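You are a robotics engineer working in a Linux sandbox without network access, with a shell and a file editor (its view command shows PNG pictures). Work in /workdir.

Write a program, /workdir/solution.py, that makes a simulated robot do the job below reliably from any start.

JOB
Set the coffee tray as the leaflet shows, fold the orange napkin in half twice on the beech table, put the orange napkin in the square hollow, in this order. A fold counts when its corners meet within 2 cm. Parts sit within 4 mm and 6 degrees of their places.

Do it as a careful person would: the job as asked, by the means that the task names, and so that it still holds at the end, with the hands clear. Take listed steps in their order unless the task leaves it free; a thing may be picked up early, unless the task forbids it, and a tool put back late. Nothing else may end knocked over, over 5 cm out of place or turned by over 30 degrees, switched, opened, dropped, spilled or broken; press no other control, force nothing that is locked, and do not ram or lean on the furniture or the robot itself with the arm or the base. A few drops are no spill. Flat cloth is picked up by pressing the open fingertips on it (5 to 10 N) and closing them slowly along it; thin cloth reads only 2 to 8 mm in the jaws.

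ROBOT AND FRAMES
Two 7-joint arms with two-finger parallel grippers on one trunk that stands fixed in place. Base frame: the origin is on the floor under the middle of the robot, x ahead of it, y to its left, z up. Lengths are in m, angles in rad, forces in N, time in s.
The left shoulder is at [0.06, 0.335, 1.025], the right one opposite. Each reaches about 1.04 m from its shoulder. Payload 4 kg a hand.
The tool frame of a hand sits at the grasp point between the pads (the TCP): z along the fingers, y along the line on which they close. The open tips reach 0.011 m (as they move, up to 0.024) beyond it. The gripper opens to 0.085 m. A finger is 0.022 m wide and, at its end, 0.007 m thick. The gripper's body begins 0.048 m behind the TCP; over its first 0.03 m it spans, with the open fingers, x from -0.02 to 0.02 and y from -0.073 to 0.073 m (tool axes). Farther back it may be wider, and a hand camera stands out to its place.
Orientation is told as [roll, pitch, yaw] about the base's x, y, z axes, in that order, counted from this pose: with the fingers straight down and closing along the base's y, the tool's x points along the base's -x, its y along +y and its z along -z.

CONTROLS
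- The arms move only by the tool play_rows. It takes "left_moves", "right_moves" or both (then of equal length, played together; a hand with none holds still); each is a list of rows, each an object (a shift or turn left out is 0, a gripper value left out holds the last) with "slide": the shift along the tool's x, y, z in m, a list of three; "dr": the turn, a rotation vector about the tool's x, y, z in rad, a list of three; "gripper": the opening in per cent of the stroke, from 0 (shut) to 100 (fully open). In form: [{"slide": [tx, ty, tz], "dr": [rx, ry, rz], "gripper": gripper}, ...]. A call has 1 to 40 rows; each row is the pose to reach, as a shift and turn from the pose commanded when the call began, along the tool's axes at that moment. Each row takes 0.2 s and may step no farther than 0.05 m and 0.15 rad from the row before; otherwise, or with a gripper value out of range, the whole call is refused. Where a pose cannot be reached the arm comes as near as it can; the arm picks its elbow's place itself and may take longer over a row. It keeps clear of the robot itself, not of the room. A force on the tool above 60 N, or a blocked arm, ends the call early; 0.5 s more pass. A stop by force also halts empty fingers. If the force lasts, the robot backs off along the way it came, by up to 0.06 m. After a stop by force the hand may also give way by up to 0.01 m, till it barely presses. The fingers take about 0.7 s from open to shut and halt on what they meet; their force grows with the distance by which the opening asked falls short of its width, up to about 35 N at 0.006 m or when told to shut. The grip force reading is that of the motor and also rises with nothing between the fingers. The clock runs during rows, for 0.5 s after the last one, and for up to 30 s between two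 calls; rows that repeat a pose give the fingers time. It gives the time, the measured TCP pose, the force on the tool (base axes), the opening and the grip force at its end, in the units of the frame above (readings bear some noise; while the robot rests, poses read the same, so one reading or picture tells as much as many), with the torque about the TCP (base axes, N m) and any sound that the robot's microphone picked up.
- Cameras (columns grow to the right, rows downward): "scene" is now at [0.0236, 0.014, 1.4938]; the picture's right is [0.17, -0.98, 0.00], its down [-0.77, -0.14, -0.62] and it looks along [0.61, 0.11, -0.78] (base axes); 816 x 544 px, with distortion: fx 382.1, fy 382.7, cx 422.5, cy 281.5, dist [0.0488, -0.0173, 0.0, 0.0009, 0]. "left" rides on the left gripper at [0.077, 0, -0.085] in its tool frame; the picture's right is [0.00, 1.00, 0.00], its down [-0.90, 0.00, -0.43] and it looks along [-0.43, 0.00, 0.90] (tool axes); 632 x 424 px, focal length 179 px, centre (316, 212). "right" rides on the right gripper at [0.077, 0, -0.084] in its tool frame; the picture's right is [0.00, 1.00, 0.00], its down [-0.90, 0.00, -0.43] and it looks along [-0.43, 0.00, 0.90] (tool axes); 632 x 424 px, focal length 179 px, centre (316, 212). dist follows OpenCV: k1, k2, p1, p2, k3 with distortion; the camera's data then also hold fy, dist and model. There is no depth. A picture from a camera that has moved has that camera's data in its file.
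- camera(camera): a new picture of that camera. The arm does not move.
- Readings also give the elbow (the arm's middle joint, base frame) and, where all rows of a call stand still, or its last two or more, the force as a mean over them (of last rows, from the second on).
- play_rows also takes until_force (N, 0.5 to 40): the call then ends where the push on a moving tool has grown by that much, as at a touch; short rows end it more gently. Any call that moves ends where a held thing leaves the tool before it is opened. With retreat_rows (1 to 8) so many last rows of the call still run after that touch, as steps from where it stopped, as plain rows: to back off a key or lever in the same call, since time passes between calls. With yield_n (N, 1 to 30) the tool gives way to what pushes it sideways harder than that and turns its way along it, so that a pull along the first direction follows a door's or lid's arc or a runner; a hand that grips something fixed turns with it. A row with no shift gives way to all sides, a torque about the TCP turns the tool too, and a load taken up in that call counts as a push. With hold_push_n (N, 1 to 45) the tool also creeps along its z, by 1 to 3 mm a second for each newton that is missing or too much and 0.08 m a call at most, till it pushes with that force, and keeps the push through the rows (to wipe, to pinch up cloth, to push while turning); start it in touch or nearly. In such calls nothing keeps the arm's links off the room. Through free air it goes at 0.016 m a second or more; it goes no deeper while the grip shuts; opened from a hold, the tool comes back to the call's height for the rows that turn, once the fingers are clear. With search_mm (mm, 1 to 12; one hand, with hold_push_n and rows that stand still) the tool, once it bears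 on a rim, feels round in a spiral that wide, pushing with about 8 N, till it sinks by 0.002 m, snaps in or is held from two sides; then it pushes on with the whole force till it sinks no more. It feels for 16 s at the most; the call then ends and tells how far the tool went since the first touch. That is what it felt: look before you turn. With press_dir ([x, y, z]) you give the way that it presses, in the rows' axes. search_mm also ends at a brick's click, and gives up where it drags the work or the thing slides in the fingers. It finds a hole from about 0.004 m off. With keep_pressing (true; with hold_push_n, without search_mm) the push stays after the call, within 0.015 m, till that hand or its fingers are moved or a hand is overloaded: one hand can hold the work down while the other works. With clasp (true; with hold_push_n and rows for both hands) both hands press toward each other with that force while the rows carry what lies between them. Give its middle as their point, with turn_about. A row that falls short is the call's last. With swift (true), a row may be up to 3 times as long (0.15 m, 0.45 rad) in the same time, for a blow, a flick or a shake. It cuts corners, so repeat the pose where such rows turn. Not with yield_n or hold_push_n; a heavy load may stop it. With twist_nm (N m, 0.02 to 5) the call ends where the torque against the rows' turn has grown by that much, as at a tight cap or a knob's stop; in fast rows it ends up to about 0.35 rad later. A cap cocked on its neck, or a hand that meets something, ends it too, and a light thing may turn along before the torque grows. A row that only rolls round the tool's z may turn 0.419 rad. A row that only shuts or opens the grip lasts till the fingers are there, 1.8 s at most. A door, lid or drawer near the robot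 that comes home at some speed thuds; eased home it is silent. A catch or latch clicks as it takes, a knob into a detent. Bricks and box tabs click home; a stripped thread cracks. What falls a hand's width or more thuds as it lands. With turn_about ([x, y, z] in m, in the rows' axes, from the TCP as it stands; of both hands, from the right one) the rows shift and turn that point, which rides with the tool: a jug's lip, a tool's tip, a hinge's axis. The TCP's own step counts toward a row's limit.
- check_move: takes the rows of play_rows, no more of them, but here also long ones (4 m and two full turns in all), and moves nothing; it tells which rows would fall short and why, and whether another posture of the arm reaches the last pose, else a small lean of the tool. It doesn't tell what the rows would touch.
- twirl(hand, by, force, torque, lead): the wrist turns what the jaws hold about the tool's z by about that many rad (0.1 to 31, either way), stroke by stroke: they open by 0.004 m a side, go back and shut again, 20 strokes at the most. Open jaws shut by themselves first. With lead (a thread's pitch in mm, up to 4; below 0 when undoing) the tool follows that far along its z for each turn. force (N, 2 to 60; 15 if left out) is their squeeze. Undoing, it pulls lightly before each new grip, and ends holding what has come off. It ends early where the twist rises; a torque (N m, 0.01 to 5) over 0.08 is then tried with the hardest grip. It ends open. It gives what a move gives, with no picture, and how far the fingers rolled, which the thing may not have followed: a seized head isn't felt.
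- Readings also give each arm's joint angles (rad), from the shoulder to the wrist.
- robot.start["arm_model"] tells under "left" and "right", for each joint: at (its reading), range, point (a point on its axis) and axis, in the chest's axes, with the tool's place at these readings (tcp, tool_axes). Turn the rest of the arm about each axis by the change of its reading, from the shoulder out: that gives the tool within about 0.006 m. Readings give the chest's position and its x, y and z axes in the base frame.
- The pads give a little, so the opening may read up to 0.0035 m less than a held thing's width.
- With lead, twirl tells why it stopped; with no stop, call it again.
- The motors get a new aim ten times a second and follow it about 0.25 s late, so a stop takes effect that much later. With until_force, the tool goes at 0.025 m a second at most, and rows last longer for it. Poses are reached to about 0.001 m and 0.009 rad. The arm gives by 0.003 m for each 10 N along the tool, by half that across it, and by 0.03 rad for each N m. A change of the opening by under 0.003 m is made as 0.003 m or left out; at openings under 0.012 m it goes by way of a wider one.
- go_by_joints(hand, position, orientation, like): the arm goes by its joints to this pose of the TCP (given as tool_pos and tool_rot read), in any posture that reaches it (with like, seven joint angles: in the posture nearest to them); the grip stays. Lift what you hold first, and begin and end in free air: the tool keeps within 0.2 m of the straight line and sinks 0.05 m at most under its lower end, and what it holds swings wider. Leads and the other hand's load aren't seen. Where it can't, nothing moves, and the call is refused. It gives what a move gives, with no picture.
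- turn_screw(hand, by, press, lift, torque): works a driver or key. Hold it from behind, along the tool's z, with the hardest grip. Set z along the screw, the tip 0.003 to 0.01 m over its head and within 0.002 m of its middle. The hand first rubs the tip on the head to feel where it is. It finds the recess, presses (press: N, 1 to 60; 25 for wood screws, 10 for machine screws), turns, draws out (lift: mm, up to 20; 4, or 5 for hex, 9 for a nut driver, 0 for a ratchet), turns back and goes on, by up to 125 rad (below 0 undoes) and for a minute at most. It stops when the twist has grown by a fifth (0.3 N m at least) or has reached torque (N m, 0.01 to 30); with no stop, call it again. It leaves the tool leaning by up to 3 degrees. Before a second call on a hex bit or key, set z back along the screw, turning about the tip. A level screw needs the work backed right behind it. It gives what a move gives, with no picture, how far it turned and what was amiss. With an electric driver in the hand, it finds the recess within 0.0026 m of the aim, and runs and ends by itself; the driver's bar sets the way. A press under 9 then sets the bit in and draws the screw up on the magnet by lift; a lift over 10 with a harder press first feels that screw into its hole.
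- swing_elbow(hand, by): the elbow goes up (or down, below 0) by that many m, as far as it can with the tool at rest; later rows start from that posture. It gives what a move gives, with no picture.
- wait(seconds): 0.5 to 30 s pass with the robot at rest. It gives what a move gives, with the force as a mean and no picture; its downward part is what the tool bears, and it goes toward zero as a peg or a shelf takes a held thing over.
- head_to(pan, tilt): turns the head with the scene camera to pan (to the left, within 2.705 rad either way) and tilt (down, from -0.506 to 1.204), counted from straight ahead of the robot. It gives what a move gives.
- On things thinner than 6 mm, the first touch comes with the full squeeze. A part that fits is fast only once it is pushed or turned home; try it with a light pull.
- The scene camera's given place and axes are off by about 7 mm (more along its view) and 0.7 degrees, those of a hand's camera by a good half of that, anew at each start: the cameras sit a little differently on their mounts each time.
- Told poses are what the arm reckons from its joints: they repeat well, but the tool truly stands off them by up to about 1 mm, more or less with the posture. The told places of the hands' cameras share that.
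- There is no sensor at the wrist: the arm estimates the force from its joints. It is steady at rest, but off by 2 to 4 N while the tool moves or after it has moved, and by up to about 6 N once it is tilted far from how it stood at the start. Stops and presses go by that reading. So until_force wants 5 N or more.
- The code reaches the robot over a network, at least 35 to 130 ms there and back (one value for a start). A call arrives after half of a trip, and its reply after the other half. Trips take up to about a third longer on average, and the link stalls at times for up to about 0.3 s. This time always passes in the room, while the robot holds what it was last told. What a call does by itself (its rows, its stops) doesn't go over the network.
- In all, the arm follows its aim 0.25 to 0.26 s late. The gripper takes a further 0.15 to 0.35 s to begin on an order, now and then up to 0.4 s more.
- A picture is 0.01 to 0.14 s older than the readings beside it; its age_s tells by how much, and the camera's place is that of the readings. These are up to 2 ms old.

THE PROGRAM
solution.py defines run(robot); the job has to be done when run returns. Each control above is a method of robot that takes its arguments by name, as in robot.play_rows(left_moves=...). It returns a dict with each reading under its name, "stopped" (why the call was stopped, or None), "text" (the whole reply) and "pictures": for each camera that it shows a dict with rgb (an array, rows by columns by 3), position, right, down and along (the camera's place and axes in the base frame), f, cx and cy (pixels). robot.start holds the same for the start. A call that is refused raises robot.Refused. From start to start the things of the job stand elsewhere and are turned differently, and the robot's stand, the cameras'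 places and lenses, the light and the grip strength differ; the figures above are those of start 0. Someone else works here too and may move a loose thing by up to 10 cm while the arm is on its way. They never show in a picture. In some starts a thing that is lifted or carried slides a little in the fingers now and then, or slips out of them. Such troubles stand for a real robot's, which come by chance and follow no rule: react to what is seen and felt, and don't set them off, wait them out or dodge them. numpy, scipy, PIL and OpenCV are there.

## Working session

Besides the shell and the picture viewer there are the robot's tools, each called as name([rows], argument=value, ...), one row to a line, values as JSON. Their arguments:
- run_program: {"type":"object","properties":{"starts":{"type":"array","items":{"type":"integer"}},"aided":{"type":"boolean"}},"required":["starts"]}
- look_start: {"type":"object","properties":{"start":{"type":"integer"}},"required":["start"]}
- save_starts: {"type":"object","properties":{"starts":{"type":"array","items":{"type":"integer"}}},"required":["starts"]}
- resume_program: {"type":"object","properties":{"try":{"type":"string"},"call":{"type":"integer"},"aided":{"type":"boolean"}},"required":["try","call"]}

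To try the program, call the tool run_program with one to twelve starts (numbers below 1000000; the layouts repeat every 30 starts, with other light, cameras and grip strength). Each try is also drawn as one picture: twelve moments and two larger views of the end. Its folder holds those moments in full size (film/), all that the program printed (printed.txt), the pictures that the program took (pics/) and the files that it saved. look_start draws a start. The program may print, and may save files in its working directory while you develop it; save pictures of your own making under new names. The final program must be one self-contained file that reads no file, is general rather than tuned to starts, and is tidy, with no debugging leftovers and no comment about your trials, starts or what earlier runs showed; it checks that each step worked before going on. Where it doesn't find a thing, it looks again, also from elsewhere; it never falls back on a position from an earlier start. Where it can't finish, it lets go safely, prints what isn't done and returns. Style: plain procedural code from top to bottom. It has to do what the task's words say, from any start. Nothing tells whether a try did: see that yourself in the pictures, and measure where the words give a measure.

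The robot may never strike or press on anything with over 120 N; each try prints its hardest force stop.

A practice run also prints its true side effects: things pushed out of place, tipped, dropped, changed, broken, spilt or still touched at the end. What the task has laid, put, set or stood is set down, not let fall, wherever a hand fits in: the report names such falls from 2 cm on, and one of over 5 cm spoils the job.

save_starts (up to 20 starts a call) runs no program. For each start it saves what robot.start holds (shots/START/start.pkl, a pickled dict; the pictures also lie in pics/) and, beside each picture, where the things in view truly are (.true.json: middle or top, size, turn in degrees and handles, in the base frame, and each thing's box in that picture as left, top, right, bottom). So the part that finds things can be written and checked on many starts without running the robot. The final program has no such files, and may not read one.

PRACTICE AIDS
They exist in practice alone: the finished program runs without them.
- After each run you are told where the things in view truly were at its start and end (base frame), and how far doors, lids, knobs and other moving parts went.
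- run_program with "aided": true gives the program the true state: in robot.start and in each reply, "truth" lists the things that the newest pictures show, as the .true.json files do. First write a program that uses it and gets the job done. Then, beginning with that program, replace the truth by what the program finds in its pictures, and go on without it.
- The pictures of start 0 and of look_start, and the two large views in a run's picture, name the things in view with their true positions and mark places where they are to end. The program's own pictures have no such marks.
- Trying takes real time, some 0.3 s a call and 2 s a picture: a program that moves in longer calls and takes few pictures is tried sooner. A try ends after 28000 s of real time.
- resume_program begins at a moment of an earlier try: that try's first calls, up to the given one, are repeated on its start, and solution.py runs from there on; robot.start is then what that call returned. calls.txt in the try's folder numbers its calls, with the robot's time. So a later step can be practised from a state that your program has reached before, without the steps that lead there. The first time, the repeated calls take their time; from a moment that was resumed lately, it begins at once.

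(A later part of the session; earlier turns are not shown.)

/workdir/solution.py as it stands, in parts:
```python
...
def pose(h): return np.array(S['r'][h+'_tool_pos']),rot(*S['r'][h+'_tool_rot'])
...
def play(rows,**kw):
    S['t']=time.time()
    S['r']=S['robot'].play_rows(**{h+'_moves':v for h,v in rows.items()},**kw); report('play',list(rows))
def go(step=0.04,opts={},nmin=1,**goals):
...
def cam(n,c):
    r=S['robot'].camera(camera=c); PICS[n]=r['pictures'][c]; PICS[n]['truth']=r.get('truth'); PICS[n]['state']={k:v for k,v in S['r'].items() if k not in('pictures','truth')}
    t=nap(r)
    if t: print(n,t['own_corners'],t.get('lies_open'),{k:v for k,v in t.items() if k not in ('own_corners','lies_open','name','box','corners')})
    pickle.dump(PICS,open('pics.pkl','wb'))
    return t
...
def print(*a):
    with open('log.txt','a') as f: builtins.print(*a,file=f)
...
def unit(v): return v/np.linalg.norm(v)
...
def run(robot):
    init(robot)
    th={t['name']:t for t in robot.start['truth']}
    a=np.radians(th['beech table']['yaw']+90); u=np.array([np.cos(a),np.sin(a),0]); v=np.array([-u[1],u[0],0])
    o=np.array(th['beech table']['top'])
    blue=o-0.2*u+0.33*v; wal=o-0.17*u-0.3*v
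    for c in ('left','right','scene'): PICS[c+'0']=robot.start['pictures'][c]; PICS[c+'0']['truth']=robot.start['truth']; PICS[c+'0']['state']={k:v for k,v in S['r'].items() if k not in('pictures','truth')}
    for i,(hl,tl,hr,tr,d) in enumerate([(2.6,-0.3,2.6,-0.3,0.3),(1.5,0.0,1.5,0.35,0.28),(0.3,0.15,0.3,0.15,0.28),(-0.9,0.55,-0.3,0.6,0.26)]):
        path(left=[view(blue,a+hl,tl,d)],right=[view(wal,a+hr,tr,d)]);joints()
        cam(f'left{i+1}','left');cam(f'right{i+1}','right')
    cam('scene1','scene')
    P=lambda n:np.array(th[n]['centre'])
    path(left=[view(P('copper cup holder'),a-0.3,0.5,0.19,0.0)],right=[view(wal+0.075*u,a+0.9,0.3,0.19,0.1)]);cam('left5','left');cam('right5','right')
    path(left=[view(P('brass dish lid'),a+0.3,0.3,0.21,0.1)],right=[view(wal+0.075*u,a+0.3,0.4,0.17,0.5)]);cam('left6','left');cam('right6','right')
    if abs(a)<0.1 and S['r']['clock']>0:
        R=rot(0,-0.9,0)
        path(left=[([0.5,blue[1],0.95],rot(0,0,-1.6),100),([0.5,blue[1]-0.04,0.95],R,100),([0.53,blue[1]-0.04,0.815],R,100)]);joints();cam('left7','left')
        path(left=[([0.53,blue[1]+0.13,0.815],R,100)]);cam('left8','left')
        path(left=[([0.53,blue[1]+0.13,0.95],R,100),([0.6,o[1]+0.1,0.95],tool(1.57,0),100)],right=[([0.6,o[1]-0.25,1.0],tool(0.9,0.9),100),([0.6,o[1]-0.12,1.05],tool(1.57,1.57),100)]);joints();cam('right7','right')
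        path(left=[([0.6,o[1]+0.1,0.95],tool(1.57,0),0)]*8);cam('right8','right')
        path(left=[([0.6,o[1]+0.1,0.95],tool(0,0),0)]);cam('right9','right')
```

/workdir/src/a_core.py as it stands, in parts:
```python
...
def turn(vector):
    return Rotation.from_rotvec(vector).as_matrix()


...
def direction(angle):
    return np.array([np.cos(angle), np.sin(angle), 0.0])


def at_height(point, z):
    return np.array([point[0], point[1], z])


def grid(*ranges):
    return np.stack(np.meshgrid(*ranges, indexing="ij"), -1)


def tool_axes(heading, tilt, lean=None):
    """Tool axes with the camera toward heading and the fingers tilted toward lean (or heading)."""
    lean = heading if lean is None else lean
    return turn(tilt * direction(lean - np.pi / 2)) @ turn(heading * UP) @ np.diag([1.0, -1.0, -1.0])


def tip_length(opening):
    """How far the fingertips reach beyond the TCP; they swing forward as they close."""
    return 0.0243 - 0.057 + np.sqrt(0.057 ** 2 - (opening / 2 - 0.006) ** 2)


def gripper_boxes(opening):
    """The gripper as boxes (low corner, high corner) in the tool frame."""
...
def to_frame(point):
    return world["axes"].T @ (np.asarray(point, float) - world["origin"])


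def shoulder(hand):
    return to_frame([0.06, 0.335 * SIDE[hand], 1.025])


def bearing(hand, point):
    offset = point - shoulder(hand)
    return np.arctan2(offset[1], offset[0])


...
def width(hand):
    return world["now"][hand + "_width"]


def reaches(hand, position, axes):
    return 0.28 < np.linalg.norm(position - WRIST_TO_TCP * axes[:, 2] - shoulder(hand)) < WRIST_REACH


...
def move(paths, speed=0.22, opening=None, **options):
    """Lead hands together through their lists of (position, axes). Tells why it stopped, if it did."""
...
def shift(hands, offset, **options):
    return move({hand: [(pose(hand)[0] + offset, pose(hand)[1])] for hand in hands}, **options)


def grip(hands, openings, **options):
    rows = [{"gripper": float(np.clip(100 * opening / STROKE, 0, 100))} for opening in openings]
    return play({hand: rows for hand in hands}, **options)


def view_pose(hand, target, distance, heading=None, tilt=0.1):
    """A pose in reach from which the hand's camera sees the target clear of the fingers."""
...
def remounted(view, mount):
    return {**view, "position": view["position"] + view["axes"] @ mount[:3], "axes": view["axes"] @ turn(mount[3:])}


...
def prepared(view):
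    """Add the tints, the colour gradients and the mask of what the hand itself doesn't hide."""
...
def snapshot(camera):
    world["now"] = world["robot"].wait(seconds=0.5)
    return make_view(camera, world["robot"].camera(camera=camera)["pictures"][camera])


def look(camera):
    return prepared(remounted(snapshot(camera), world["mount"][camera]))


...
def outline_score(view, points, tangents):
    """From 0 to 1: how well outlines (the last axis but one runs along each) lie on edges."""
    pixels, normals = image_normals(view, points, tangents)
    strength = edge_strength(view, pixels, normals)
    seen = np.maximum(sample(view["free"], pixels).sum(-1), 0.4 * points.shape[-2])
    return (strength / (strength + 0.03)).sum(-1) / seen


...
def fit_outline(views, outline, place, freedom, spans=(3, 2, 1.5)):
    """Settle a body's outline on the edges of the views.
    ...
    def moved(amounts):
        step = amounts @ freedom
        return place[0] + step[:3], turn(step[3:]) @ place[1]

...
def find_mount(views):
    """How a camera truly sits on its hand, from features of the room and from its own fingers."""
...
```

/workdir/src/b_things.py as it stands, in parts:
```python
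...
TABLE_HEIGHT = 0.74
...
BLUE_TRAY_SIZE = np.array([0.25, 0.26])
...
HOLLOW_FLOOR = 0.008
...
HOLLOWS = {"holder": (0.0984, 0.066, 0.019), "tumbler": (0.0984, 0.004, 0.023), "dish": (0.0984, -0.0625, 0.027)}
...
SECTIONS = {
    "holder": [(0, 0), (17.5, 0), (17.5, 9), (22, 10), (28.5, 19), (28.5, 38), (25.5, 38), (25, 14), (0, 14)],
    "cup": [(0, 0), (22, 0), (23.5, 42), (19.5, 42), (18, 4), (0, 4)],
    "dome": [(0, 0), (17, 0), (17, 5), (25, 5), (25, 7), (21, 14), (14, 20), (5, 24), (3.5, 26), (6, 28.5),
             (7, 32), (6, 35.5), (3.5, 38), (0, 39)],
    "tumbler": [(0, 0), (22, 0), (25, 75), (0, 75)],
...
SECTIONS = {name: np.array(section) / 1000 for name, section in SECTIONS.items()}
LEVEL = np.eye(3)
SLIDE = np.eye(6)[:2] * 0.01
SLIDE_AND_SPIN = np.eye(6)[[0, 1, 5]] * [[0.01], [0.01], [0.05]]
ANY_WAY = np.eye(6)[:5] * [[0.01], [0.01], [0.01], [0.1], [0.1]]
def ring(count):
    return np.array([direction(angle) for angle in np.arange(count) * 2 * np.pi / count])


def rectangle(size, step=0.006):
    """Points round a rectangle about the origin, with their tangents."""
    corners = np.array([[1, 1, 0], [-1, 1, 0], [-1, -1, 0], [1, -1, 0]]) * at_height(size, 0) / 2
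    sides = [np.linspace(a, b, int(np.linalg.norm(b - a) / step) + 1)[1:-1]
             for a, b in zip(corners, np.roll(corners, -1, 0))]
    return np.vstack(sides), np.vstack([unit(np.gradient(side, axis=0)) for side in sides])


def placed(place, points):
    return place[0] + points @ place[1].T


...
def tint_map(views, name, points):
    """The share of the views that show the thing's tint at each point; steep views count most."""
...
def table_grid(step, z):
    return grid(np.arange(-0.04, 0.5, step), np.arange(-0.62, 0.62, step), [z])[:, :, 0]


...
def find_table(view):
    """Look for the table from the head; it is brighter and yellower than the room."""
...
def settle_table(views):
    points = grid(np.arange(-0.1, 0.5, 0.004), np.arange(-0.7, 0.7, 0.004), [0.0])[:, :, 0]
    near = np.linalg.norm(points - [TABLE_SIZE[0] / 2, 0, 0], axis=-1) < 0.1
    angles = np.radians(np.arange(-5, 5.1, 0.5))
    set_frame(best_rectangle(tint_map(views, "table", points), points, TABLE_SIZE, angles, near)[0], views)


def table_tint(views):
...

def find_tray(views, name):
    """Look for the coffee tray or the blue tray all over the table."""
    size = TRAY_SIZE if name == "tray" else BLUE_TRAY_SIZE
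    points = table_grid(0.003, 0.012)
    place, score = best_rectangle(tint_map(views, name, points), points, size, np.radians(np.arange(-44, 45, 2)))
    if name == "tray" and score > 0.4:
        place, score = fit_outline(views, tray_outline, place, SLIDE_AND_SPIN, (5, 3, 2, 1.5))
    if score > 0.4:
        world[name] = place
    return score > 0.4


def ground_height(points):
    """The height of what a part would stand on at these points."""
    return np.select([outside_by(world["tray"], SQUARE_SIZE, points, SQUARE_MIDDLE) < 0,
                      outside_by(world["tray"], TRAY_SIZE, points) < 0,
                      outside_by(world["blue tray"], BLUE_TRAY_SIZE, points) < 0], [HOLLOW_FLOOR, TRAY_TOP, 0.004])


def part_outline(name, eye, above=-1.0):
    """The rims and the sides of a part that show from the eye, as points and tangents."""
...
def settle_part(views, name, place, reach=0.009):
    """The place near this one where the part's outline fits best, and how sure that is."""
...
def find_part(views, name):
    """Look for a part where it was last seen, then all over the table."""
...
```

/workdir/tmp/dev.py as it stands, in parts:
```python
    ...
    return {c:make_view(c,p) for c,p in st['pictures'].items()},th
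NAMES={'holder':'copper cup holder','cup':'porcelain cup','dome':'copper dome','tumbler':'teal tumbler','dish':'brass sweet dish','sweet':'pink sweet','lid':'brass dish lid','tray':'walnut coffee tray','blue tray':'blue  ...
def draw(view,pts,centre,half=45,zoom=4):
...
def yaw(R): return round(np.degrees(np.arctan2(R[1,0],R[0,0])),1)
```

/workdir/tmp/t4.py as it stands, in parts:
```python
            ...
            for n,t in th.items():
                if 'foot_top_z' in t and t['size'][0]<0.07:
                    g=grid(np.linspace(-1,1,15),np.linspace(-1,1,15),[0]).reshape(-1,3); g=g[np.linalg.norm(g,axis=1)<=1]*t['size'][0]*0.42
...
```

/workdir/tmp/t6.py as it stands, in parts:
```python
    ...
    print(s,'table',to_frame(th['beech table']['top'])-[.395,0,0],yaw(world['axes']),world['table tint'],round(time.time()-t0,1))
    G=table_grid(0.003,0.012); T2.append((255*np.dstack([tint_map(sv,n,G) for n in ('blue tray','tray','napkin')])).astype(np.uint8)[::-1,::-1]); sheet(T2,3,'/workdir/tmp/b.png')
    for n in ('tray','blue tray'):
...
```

View /workdir/tmp/a.png

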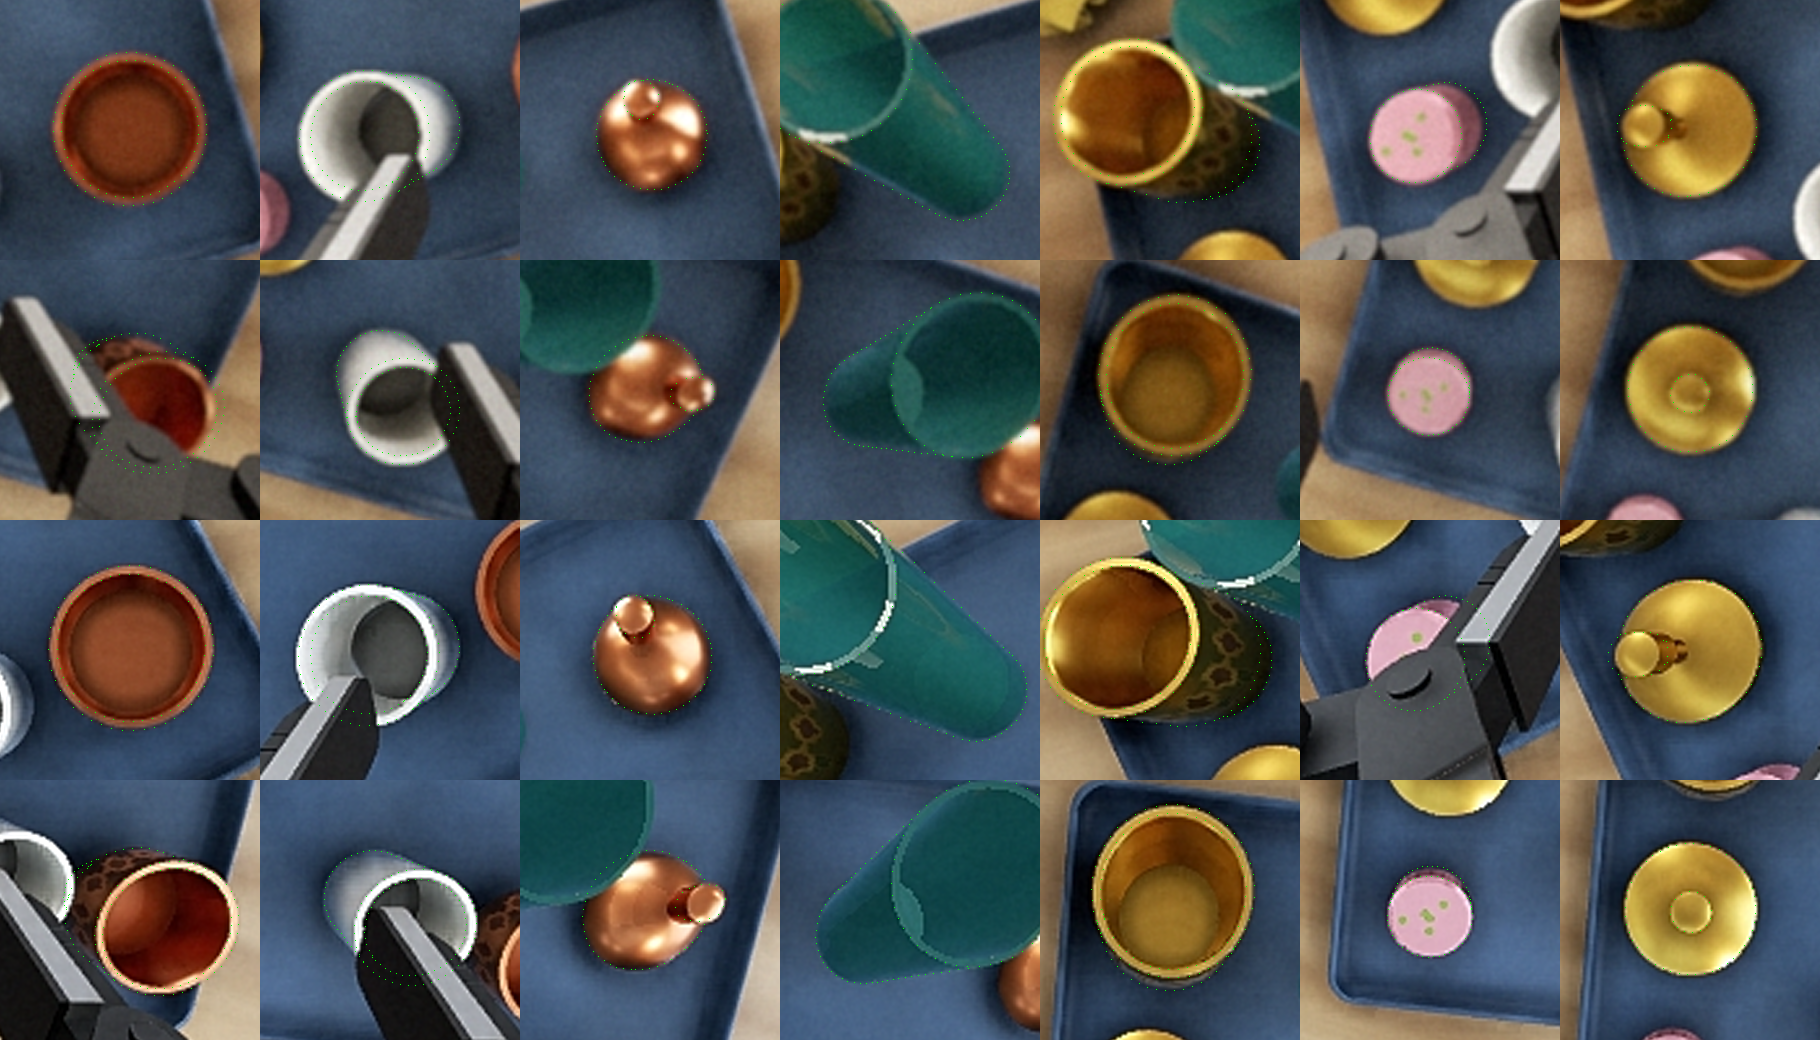

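```bash
cd /workdir && df -h . | tail -1; ls runs/009_start0 runs/009_start0/pics | head -30; head -c 900 runs/009_start0/calls.txt; echo; cat runs/009_start0/pics/$(ls runs/009_start0/pics | grep json | sed -n 5p)
cat > src/c_parts.py <<'EOF'


# ---------------------------------------------------------------- getting about

TRAVEL_HEIGHT = 0.145


def rest_pose(hand):
    return at_height(shoulder(hand) + 0.46 * direction(0.35 * SIDE[hand]), 0.26), tool_axes(0.0, 0.2)


def route(hand, position, axes):
    """The way to a pose over all that stands on the table."""
    here, turned = pose(hand)
    return [(at_height(here, max(here[2], TRAVEL_HEIGHT)), turned),
            (at_height(position, max(position[2], TRAVEL_HEIGHT)), axes), (position, axes)]


def make_room(hand, point):
    """Send the other hand to its rest if it is near where this one is to work."""
    other = OTHER[hand]
    here = pose(other)[0]
    if (here[1] - point[1]) * SIDE[other] < 0.36 and np.linalg.norm(here - rest_pose(other)[0]) > 0.02:
        move({other: route(other, *rest_pose(other))})


def travel(hand, position, axes):
    make_room(hand, position)
    if np.linalg.norm(pose(hand)[0] - position) > 0.002 or np.abs(pose(hand)[1] - axes).max() > 0.02:
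        rise, *rest = route(hand, position, axes)
        if rise[0][2] > pose(hand)[0][2] + 0.01:
            move({hand: [rise]})
        move({hand: rest}, opening=STROKE)


def nearer_hand(point):
    return min(HANDS, key=lambda hand: np.linalg.norm(point - shoulder(hand)))


def look_at(point, distance=0.3, hand=None):
    hand = hand or nearer_hand(point)
    travel(hand, *view_pose(hand, point, distance))
    return look(hand)


def survey():
    """Find the table, learn how the hand cameras sit, and find the trays, the napkin and the parts."""
    robot = world["robot"]
    pan, tilt = robot.start["head pan, tilt"]
    for offset in (0.0, 0.6, -0.6, 1.2, -1.2):
        world["now"] = robot.head_to(pan=pan + offset, tilt=tilt)
        if find_table(prepared(snapshot("scene"))):
            break
    else:
        return False
    shots = {hand: [] for hand in HANDS}
    for distance in (0.3, 0.35):
        for heading, tilt in ((2.7, 0.1), (1.9, 0.45), (1.1, 0.0), (0.2, 0.2), (-0.6, 0.6)):
            targets = {hand: np.array([0.18, 0.26 * SIDE[hand], 0.0]) for hand in HANDS}
            move({hand: [view_pose(hand, target, distance, bearing(hand, target) + heading, tilt)]
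                  for hand, target in targets.items()}, opening=STROKE)
            for hand in HANDS:
                shots[hand].append(snapshot(hand))
        mounts = {hand: find_mount(shots[hand]) for hand in HANDS}
        if all(sure for _, sure in mounts.values()):
            break
    world["mount"] = {hand: mounts[hand][0] for hand in HANDS}
    views = {hand: [prepared(remounted(shot, world["mount"][hand])) for shot in shots[hand][-4:]] for hand in HANDS}
    world["table tint"] = {hand: table_tint(views[hand]) for hand in HANDS}
    settle_table(views["left"] + views["right"])
    return take_stock(views["left"][1:] + views["right"][1:])


def take_stock(views):
    """Find the trays, the napkin and the loose parts; look again, also from elsewhere, for what is missing."""
    for x, y in ((0.2, 0.25), (0.1, 0.12), (0.3, 0.36), (None, None)):
        if views and find_tray(views, "tray") and find_tray(views, "blue tray"):
            find_heap(views)
            if all([find_part(views, name) for name in SECTIONS if name not in world["set"]]):
                return True
        if x is not None:
            views = [look_at(np.array([x, y * SIDE[hand], 0.0])) for hand in HANDS]
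    return False


# ---------------------------------------------------------------- setting the tray

# Where a part is held: height on its axis, how far the fingertips go past that, and its width there.
HOLDS = {"holder": (0.029, 0.013, 0.057), "cup": (0.038, 0.007, 0.047), "dome": (0.032, 0.006, 0.014),
         "tumbler": (0.062, 0.018, 0.05), "dish": (0.026, 0.011, 0.059), "sweet": (0.013, 0.005, 0.038),
         "lid": (0.027, 0.008, 0.016)}
# What a part sits in, how high over that thing's foot, and how far it sinks in.
SEATS = {"holder": ("tray", HOLLOW_FLOOR, 0.008), "cup": ("holder", 0.014, 0.024), "dome": ("cup", 0.037, 0.005),
         "tumbler": ("tray", HOLLOW_FLOOR, 0.008), "dish": ("tray", HOLLOW_FLOOR, 0.008),
         "sweet": ("dish", 0.012, 0.022), "lid": ("dish", 0.029, 0.005)}
JAW_ROOM = 0.015
ON_THE_FLAT = np.eye(6)[[0, 1, 2, 5]] * [[0.01], [0.01], [0.002], [0.05]]


def obstacles(*but):
    """Points on the tops of the table, the trays, the heaped napkin and the parts."""
    ground = table_grid(0.008, 0.0).reshape(-1, 3)
    ground[:, 2] = ground_height(ground)
    clouds = [ground, placed(world["blue tray"], rectangle(BLUE_TRAY_SIZE - 0.004)[0] + 0.014 * UP), world["heap"]]
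    for name, section in SECTIONS.items():
        if name in world and name not in but:
            levels = np.vstack([np.linspace(a, b, int(np.linalg.norm(b - a) / 0.008) + 2)[1:]
                                for a, b in zip(section, section[1:]) if b[1] > a[1]])
            clouds += [placed(world[name], radius * ring(int(1200 * radius) + 1) + z * UP) for radius, z in levels]
    return np.vstack(clouds)


def clearance(position, axes, opening, cloud, enough=0.01):
    """The least gap between the gripper and the points, up to what is enough."""
    local = (cloud - position) @ axes
    boxes = gripper_boxes(opening)
    local = local[((local > boxes.min((0, 1)) - enough) & (local < boxes.max((0, 1)) + enough)).all(1), None]
    return np.maximum(boxes[:, 0] - local, local - boxes[:, 1]).max(-1).min(initial=enough)


def hold_position(name, place, axes):
    height, depth, span = HOLDS[name]
    return placed(place, height * UP) - (tip_length(span) - depth) * axes[:, 2]


def seat(name):
    base, height, _ = SEATS[name]
    return placed(world[base], at_height(HOLLOWS[name], height) if base == "tray" else height * UP)


def best_heading(hand, name, foot, tilt, cloud):
    """The best tool axes of this tilt for holding the part where it stands on foot, with their merit."""
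    choices = [(-np.inf, None)]
    for offset in np.arange(-1.6, 2.1, 0.1):
        axes = tool_axes(bearing(hand, foot) + offset, tilt)
        position = hold_position(name, (foot, LEVEL), axes)
        if reaches(hand, position, axes) and reaches(hand, at_height(position, TRAVEL_HEIGHT), axes):
            gap = clearance(position, axes, HOLDS[name][2] + JAW_ROOM, cloud)
            choices.append((min(gap, 0.004) * 400 + gap * 100 - 0.1 * offset ** 2, axes))
    return max(choices, key=lambda choice: choice[0])


def plan_carry(hand, name, goal):
    """How the hand best takes the part to the goal: (merit, hand, goal, axes to pick, axes to put)."""
    cloud = obstacles(name, SEATS[name][0]) if SEATS[name][0] in world["set"] else obstacles(name)
    near = [cloud[np.linalg.norm(cloud - foot, axis=1) < 0.2] for foot in (world[name][0], goal)]
    plans = []
    for tilt in np.arange(0.0, 0.75, 0.07):
        pick = best_heading(hand, name, world[name][0], tilt, near[0])
        put = best_heading(hand, name, goal + 0.016 * UP * (name == "sweet"), tilt, near[1])
        plans.append((pick[0] + put[0] - 0.5 * tilt - 4 * tilt ** 2, hand, goal, pick[1], put[1]))
    return max(plans, key=lambda plan: plan[0])


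def relay_spot(name):
    """A free place on the table that both hands reach well."""
    spots = grid(np.arange(0.08, 0.3, 0.015), np.arange(-0.4, 0.4, 0.015), [0.0]).reshape(-1, 3)
    spots[:, 2] = ground_height(spots)
    cloud = obstacles(name)
    costs = []
    for spot in spots:
        gaps = np.linalg.norm((cloud - spot)[:, :2], axis=1) - np.clip(cloud[:, 2], 0.01, 0.04)
        room = gaps[np.abs(cloud[:, 2] - spot[2]) > 0.002].min()
        costs.append(max(np.linalg.norm(spot - shoulder(hand)) for hand in HANDS) - 10 * min(room, 0.045))
    return spots[np.argmin(costs)]


def peek_position(target, axes, height):
    """Where the TCP is at this height when its camera sees the target past what the fingers hold."""
    start = target - 0.066 * axes[:, 0]
    return start + (height - start[2]) / axes[2, 2] * axes[:, 2]


def holds(hand, name):
    return abs(width(hand) - HOLDS[name][2] + 0.001) < 0.005


def pick(hand, name, axes):
    """Look at the part from close by and grip it, unless it has been moved. Tells whether it is held."""
    expected = world[name][0]
    top = expected + SECTIONS[name][:, 1].max() * UP
    travel(hand, peek_position(top, axes, max(top[2] + 0.06, 0.115)), axes)
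    if not find_part([look(hand)], name):
        del world[name]
        return False
    if np.linalg.norm(world[name][0] - expected) > 0.008:
        return False
    position, opening = hold_position(name, world[name], axes), HOLDS[name][2] + JAW_ROOM
    move({hand: [(at_height(position, pose(hand)[0][2]), axes), (at_height(position, top[2] + 0.035), axes)]},
         opening=opening)
    if not move({hand: [(position, axes)]}, speed=0.05, until_force=10):
        grip([hand], np.linspace(opening, HOLDS[name][2] - 0.009, 4))
    if not holds(hand, name):
        let_go(hand, opening)
        return False
    look(hand)
    position, axes = pose(hand)
    world["held"] = (world[name][0] - position) @ axes * [1, 0, 1], axes.T @ world[name][1]
    return True


def let_go(hand, opening):
    grip([hand], np.linspace(width(hand), opening, 4)[1:])
    shift([hand], max(TRAVEL_HEIGHT - pose(hand)[0][2], 0.04) * UP, speed=0.12)


def carry_height(name, way, cloud):
    """The least height of the TCP at which hand and part clear everything along a way of two poses."""
    spin = Rotation.from_matrix(way[1][1] @ way[0][1].T).as_rotvec()
    height = max(position[2] for position, _ in way)
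    for share in np.linspace(0, 1, 30):
        position, axes = way[0][0] + share * (way[1][0] - way[0][0]), turn(share * spin) @ way[0][1]
        foot = axes @ world["held"][0]
        below = np.linalg.norm((cloud - position - foot)[:, :2], axis=1) < SECTIONS[name][:, 0].max() + 0.012
        height = max(height, cloud[below, 2].max(initial=0.0) + 0.012 - foot[2])
        while clearance(at_height(position, height), axes, HOLDS[name][2], cloud) < 0.008:
            height += 0.005
    return height


def carry(hand, name, position, axes):
    """Bring the held part over this position, no higher than need be. Tells whether it is still held."""
    here, turned = pose(hand)
    height = carry_height(name, [(here, turned), (position, axes)], obstacles(name))
    up = at_height(here, height), turned
    move({hand: [up, up, (at_height(position, height), axes)]}, speed=0.15)
    return holds(hand, name)


def see_tray(views):
    """Measure the coffee tray anew; what has been set on it goes along."""
    place, share = fit_outline(views, tray_outline, world["tray"], ON_THE_FLAT, (5, 3, 2, 1.5))
    world["score"] = share
    if share > 0.35:
        world["tray"] = place
    elif not find_tray(views, "tray"):
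        return False
    for name, foot in world["set"].items():
        world[name] = placed(world["tray"], foot), LEVEL
    return True


def see_seat(views, name):
    base = SEATS[name][0]
    if not see_tray(views):
        return False
    if base != "tray":
        rim = SECTIONS[base][:, 1].max() - 0.012
        world[base], _ = fit_outline(views, lambda eye: part_outline(base, eye, rim), world[base], SLIDE, (2, 1.5))
    return True


def lower(hand, foot, axes, sink):
    """Lower the held part till its foot is there. Tells how far short of that something stopped it."""
    position = foot - axes @ world["held"][0]
    over = at_height(position, pose(hand)[0][2]), axes
    move({hand: [over, over, (position + (sink + 0.006) * UP, axes)]}, speed=0.1)
    move({hand: [(position, axes)]}, speed=0.01, until_force=6)
    return pose(hand)[0][2] - position[2]


def put_in_seat(hand, name, axes):
    """Look at the seat past the held part and lower the part into it, trying beside it if it meets a rim."""
    sink = SEATS[name][2]
    height = (seat(name) - axes @ world["held"][0])[2] + sink + 0.015
    if not carry(hand, name, peek_position(seat(name) + sink * UP, axes, height), axes):
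        return
    see_seat([look(hand)], name)
    if not carry(hand, name, seat(name) - axes @ world["held"][0], axes):
        return
    # The fingers don't fit into the dish, so the sweet is let go when they are just over its rim.
    fingertips = HOLDS[name][0] - HOLDS[name][1] - 0.01 * abs(axes[2, 0])
    spare = max(sink + 0.001 - fingertips, 0.0) * (name == "sweet")
    for offset in np.vstack([np.zeros(3), 0.0025 * ring(6)[[0, 3, 1, 4, 2, 5]]]):
        if lower(hand, seat(name) + offset + spare * UP, axes, sink - spare) < 0.003 or not holds(hand, name):
            return
        shift([hand], 0.006 * UP)


def sits_right(hand, name):
    """Look from two places whether the part is level and home in its seat."""
    axes, views = pose(hand)[1], []
    for side in (-0.045, 0.045):
        travel(hand, peek_position(seat(name) + 0.03 * UP, axes, TRAVEL_HEIGHT) + side * axes[:, 1], axes)
        views.append(look(hand))
    see_tray(views)
    hidden = SEATS[name][2] * (name != "sweet")
    place, score = settle_part(views, name, (seat(name), LEVEL), 0.005)
    place, share = fit_outline(views, lambda eye: part_outline(name, eye, hidden), place, ANY_WAY)
    offset = place[0] - seat(name)
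    world["score"] = offset, place[1][:2, 2], score, share
    if min(score, share) < 0.25:
        del world[name]
        return False
    world[name] = place
    return np.hypot(*offset[:2]) < 0.0037 and abs(offset[2]) < 0.004 and place[1][2, 2] > np.cos(0.09)


def set_part(name):
    """Bring a part to its seat, by way of a free spot between the hands where one alone doesn't reach."""
    for _ in range(8):
        if name not in world and not take_stock([]) and name not in world:
            return False
        merit, hand, goal, pick_axes, put_axes = plan_carry(nearer_hand(seat(name)), name, seat(name))
        direct = merit > 3.5 or np.linalg.norm(world[name][0] - shoulder(hand)) < 0.8
        if not direct:
            merit, hand, goal, pick_axes, put_axes = plan_carry(nearer_hand(world[name][0]), name, relay_spot(name))
        if merit == -np.inf:
            return False
        make_room(hand, goal)
        if not pick(hand, name, pick_axes):
            continue
        if direct:
            put_in_seat(hand, name, put_axes)
        elif carry(hand, name, goal - put_axes @ world["held"][0], put_axes):
            lower(hand, goal - 0.001 * UP, put_axes, 0.003)
        kept = holds(hand, name)
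        let_go(hand, HOLDS[name][2] + JAW_ROOM)
        world[name] = goal, LEVEL
        if not kept:
            del world[name]
        elif direct and sits_right(hand, name):
            world["set"][name] = (at_height(world[name][0], seat(name)[2]) - world["tray"][0]) @ world["tray"][1]
            return True
    return False
EOF
python3 - <<'EOF'
s=open('/workdir/src/b_things.py').read()
s=s.replace('''        place, score = fit_outline(views, tray_outline, place, SLIDE_AND_SPIN, (5, 3, 2, 1.5))
''','''        view = max(views, key=lambda view: unit(view["position"] - place[0])[2])
        place = max((best_shift([view], tray_outline, (place[0], turn(angle * UP) @ place[1]), 0.016, 0.002)
                     for angle in np.arange(-0.06, 0.061, 0.015)), key=lambda found: found[1])[0]
        place, score = fit_outline([view], tray_outline, place, SLIDE_AND_SPIN)
''')
s=s.replace('''def find_tray(''','''def best_shift(views, outline, place, reach, step):
    """The place, shifted along the table, at which the outline lies best on edges, and its score."""
    span = np.arange(-reach, reach + step / 2, step)
    shifts, scores = grid(span, span, [0.0]).reshape(-1, 3), 0.0
    for view in views:
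        points, tangents = outline((view["position"] - place[0]) @ place[1])
        scores += outline_score(view, placed(place, points) + shifts[:, None], tangents @ place[1].T)
    return (place[0] + shifts[scores.argmax()], place[1]), scores.max()


def find_tray(''')
s=s.replace('''def ground_height(''','''def find_heap(views):
    """Note the room that the crumpled napkin takes."""
    points = table_grid(0.006, 0.02)
    mask = cv2.morphologyEx((tint_map(views, "napkin", points) > 0.4).astype(np.uint8), cv2.MORPH_OPEN, np.ones((3, 3)))
    count, labels, stats, _ = cv2.connectedComponentsWithStats(cv2.dilate(mask, np.ones((5, 5))))
    if count > 1:
        world["heap"] = points[labels == 1 + stats[1:, cv2.CC_STAT_AREA].argmax()] + 0.04 * UP


def ground_height(''')
open('/workdir/src/b_things.py','w').write(s)
EOF
cat > src/w_run.py <<'EOF'


def run(robot):
    world.clear()
    world.update(robot=robot, now=robot.start, axes=LEVEL, origin=TABLE_HEIGHT * UP, set={}, heap=np.zeros((0, 3)))
    survey()
    for name in SECTIONS:
        if not set_part(name):
            print("Not done:", name)
            return
EOF
cat > src/z_dev.py <<'EOF'


# ---- practice only
import pickle, time, functools, traceback
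np.set_printoptions(suppress=True, linewidth=250, precision=4)
REC = []; TRUTH = {}; DEPTH = [0]; T0 = time.time(); NPIC = [0]
NAMES={'holder':'copper cup holder','cup':'porcelain cup','dome':'copper dome','tumbler':'teal tumbler','dish':'brass sweet dish','sweet':'pink sweet','lid':'brass dish lid','tray':'walnut coffee tray','blue tray':'blue cup tray'}
def log(*a):
    with open('log.txt', 'a') as f: print(' ' * DEPTH[0], *a, file=f)
def brief(x):
    if isinstance(x, np.ndarray):
        if x.shape == (3, 3): return 'R(h%.2f t%.2f)' % (np.arctan2(x[1, 0], x[0, 0]), np.arccos(min(1, abs(x[2, 2]))))
        return str(x.round(4).tolist()) if x.size <= 12 else f'<{x.shape}>'
    if isinstance(x, dict): return '<view>' if 'rgb' in x else '{' + ', '.join(f'{k}:{brief(v)}' for k, v in x.items()) + '}'
    if isinstance(x, (list, tuple)): return '(' + ', '.join(brief(v) for v in x[:8]) + ')'
    if isinstance(x, (float, np.floating)): return '%.4f' % x
    return str(x)
class Spy:
    def __init__(s, r): s.r = r; s.start = r.start; s.Refused = r.Refused; s.keep('start', {}, r.start)
    def keep(s, n, kw, out):
        o = dict(out); o['pictures'] = {c: {**p, 'rgb': cv2.imencode('.png', p['rgb'])[1]} for c, p in (out.get('pictures') or {}).items()}
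        REC.append(1)
        with open('rec.pkl', 'ab') as f: pickle.dump((n, kw, o), f)
        for t in out.get('truth') or []:
            old = TRUTH.get(t['name']); TRUTH[t['name']] = t
            if t['name'] in NAMES.values() and 'origin' in world and (old is None or np.abs(np.subtract(old['centre'], t['centre'])).max() > 0.0005 or old['tilt'] != t['tilt']):
                log('   TRUE', t['name'], to_frame(t['centre'])[:2], 'foot %.3f' % (t['foot_top_z'][0] - 0.74), 'tilt', t['tilt'], 'yaw', t['yaw'])
            if 'napkin' in t['name'] and 'origin' in world and (old is None or np.abs(np.subtract(old['own_corners'], t['own_corners'])).max() > 0.002):
                log('   TRUE napkin', [(to_frame(c) * 1000).round().astype(int).tolist() for c in t['own_corners']], t.get('lies_open'), 'top %.3f' % (t['top_z'] - 0.74), {k: v for k, v in t.items() if k not in ('name','centre','corners','top_z','own_corners','lies_open','box')})
    def __getattr__(s, n):
        def call(**kw):
            out = getattr(s.r, n)(**kw)
            if n == 'camera': log(f'#{len(REC)} cam', kw['camera'])
            elif n != 'wait' and 'clock' in out:
                hs = [h for h in HANDS if h + '_moves' in kw]; old = world['now']; world['now'] = out; txt = []
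                for h in hs:
                    p, A = pose(h); world['now'] = old; p0, A0 = pose(h); world['now'] = out
                    miss = np.linalg.norm(p0 + A0 @ kw[h + '_moves'][-1].get('slide', [0, 0, 0]) - p)
                    txt.append(f"{h[0].upper()}{len(kw[h + '_moves'])} {(p * 1000).round(1).tolist()} {brief(A)} F{np.round(out[h + '_ft_force']).astype(int).tolist()} w{out[h + '_width'] * 1000:.1f}" + (f' MISS{miss * 1000:.0f}' if miss > 0.004 else ''))
                world['now'] = old
                extra = [l for l in out['text'].split('\n') if not l.startswith(('left_', 'right_', 'chest', 'head', 'clock')) and l.strip()]
                log(f"#{len(REC)} t{out['clock']:.0f}/{time.time() - T0:.0f}", n if n != 'play_rows' else '', *txt, ' '.join(extra)[:260])
            s.keep(n, kw, out)
            return out
        return call
def traced(f):
    @functools.wraps(f)
    def g(*a, **k):
        quiet = f.__name__.startswith(('find_', 'see_', 'plan_', 'relay'))
        if not quiet: log('>', f.__name__, brief(a), brief(k) if k else '')
        world.pop('score', None); DEPTH[0] += 1
        if not quiet:
            with open('worlds.pkl', 'ab') as fh: pickle.dump((len(REC), f.__name__, {k: v for k, v in world.items() if k not in ('robot', 'now')}), fh)
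        out = f(*a, **k); DEPTH[0] -= 1
        name = next((x for x in a if isinstance(x, str) and x in NAMES), None)
        log('<', f.__name__, name or '', brief(out), brief(world.pop('score', '')), brief(world[name]) if name in world and quiet else '')
        return out
    return g
for _n in 'find_table find_mount take_stock find_tray find_part set_part plan_carry relay_spot pick put_in_seat see_tray see_seat lower sits_right'.split() + globals().get('TRACE', []):
    if _n in globals(): globals()[_n] = traced(globals()[_n])
_run = run
def run(robot):
    try: _run(Spy(robot))
    except Exception: log(traceback.format_exc()); print(traceback.format_exc()[-600:])
    print('real', round(time.time() - T0), 'clock', world['now']['clock'])
EOF
cat > mk.sh <<'EOF'
#!/bin/bash
# mk.sh [extra files]: practice build;  mk.sh final: the plain program
cd /workdir
if [ "$1" = final ]; then cat src/[a-w]_*.py | grep -v 'world\["score"\]' > solution.py; else cat src/[a-w]_*.py "$@" src/z_dev.py > solution.py; fi
python3 -c "import ast;ast.parse(open('solution.py').read())" && wc -l solution.py
EOF
chmod +x mk.sh; ./mk.sh; sed -i 's/set=\[\])/set={})/' tmp/t6.py; cat >> tmp/t6.py <<'EOF'
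find_heap(sv)
for n in SECTIONS:
    t0=time.time(); r=relay_spot(n); p=plan_carry('left',n,r); world[n]=r,LEVEL; q=plan_carry('right',n,seat(n)); world[n]=seat(n),LEVEL; world['set'][n]=0
    print(n,r,[(round(x[0],2),yaw(x[3]),yaw(x[4]),round(np.degrees(np.arccos(-x[3][2,2])))) for x in (p,q)],round(time.time()-t0,1))
EOF
python3 tmp/t6.py | grep -v "^   [hcdsl ]\|tumbler 0" | cut -c1-200
```

```text
/dev/vda        252G  2.2G   80G   3% /
runs/009_start0:
calls.txt
film
film.png
log.txt
pics
pics.pkl
printed.txt
solution.py

runs/009_start0/pics:
000_left.json
000_left.png
000_right.json
000_right.png
000_scene.json
000_scene.png
002_left.json
002_left.png
003_right.json
003_right.png
006_left.json
006_left.png
007_right.json
007_right.png
009_left.json
009_left.png
010_right.json
010_right.png
013_left.json
1 2.0 s play_rows
2 2.1 s camera
3 2.2 s camera
4 5.0 s play_rows
5 5.2 s camera
6 5.2 s camera
7 7.7 s play_rows
8 7.8 s camera
9 7.9 s camera
10 10.4 s play_rows
11 10.5 s camera
12 10.6 s camera
13 10.9 s camera
14 13.3 s play_rows
15 13.4 s camera
16 13.6 s camera
17 15.2 s play_rows
18 15.3 s camera
19 15.4 s camera
20 23.1 s play_rows
21 23.2 s camera
22 24.8 s play_rows
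23 24.9 s camera
24 30.3 s play_rows
25 30.4 s camera
26 33.4 s play_rows
27 33.5 s camera
28 36.5 s play_rows
29 36.6 s camera

{"position": [0.6117, -0.1105, 1.0166], "right": [0.5127, 0.8586, 0.0001], "down": [0.6317, -0.3773, 0.6772], "along": [0.5815, -0.3471, -0.7358], "f": 178.8, "cx": 316.0, "cy": 212.0, "age_s": 0.035}1035 solution.py
0 table [ 0.007 -0.002  0.   ] 0.0 {'left': array([0.1986, 0.3248, 5.2335], dtype=float32), 'right': array([0.1631, 0.311 , 5.3414], dtype=float32)} 0.3
   tray True [0.7 1. ] 0.09999999999999432 0.6
   blue tray True [-2.1 -0.1] 1.0 0.2
3 table [ 0.0077 -0.0064  0.    ] -45.0 {'left': array([0.2318, 0.3392, 5.2071], dtype=float32), 'right': array([0.239 , 0.3642, 5.2946], dtype=float32)} 0.3
   tray True [1.1 1.5] 0.0 0.6
   blue tray True [-1.5 -2.4] 0.0 0.2
9 table [0.005 0.    0.   ] -0.1 {'left': array([0.1383, 0.2457, 5.2582], dtype=float32), 'right': array([0.106 , 0.2208, 5.2438], dtype=float32)} 0.3
   tray True [-0.7  1.8] -0.09999999999999432 0.6
   blue tray True [-1.4 -2.7] 0.9000000000000057 0.2
13 table [ 0.0066 -0.0075  0.    ] 0.4 {'left': array([0.2102, 0.3216, 5.339 ], dtype=float32), 'right': array([0.185 , 0.314 , 5.3506], dtype=float32)} 0.3
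   tray True [-0.3 -0.9] 0.20000000000000284 0.6
   blue tray True [-1.1  3.1] -0.5999999999999943 0.2
17 table [0.0046 0.0001 0.    ] -0.3 {'left': array([0.2085, 0.3413, 5.2737], dtype=float32), 'right': array([0.2105, 0.3587, 5.371 ], dtype=float32)} 0.3
   tray True [-1.9 -1.4] -0.09999999999999432 0.6
   blue tray True [0.9 0.7] 0.7000000000000028 0.2
26 table [ 0.003  -0.0042  0.    ] -0.2 {'left': array([0.2145, 0.3529, 5.2994], dtype=float32), 'right': array([0.1299, 0.3052, 5.283 ], dtype=float32)} 0.3
   tray True [-0.6 -0.5] 0.09999999999999432 0.6
   blue tray True [1.  1.9] -0.20000000000000284 0.2/workdir/tmp/t6.py:27: RuntimeWarning: invalid value encountered in arccos
  print(n,r,[(round(x[0],2),yaw(x[3]),yaw(x[4]),round(np.degrees(np.arccos(-x[3][2,2])))) for x in (p,q)],round(time.time()-t0,1))
Traceback (most recent call last):
  File "/workdir/tmp/t6.py", line 27, in <module>
    print(n,r,[(round(x[0],2),yaw(x[3]),yaw(x[4]),round(np.degrees(np.arccos(-x[3][2,2])))) for x in (p,q)],round(time.time()-t0,1))
                                                  ~~~~~^^^^^^^^^^^^^^^^^^^^^^^^^^^^^^^^^^^
ValueError: cannot convert float NaN to integer
```

```bash
cd /workdir && sed -i 's/np.arccos(-x\[3\]\[2,2\])/np.arccos(min(1,-x[3][2,2]))/' tmp/t6.py; python3 tmp/t6.py | tail -7
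```

```text
holder [ 0.125 -0.265  0.008] [(np.float64(5.19), np.float64(14.3), np.float64(-33.6), 0), (np.float64(4.25), np.float64(29.4), np.float64(19.2), 20)] 0.6
cup [ 0.125 -0.265  0.008] [(np.float64(5.2), np.float64(22.4), np.float64(-33.6), 0), (np.float64(4.75), np.float64(29.4), np.float64(24.9), 16)] 0.5
dome [ 0.125 -0.265  0.008] [(np.float64(5.11), np.float64(48.3), np.float64(-33.6), 4), (np.float64(4.75), np.float64(29.4), np.float64(24.9), 16)] 0.6
tumbler [ 0.125 -0.265  0.008] [(np.float64(5.15), np.float64(20.6), np.float64(-33.6), 4), (np.float64(4.71), np.float64(29.4), np.float64(55.1), 16)] 0.5
dish [ 0.125 -0.265  0.008] [(np.float64(4.88), np.float64(61.1), np.float64(-33.6), 12), (np.float64(4.67), np.float64(29.4), np.float64(50.3), 12)] 0.7
sweet [ 0.125 -0.265  0.008] [(np.float64(5.1), np.float64(64.6), np.float64(-33.6), 0), (np.float64(4.62), np.float64(35.1), np.float64(44.6), 12)] 0.7
lid [ 0.125 -0.265  0.008] [(np.float64(5.2), np.float64(28.3), np.float64(-33.6), 0), (np.float64(5.05), np.float64(29.4), np.float64(15.9), 8)] 0.6
```

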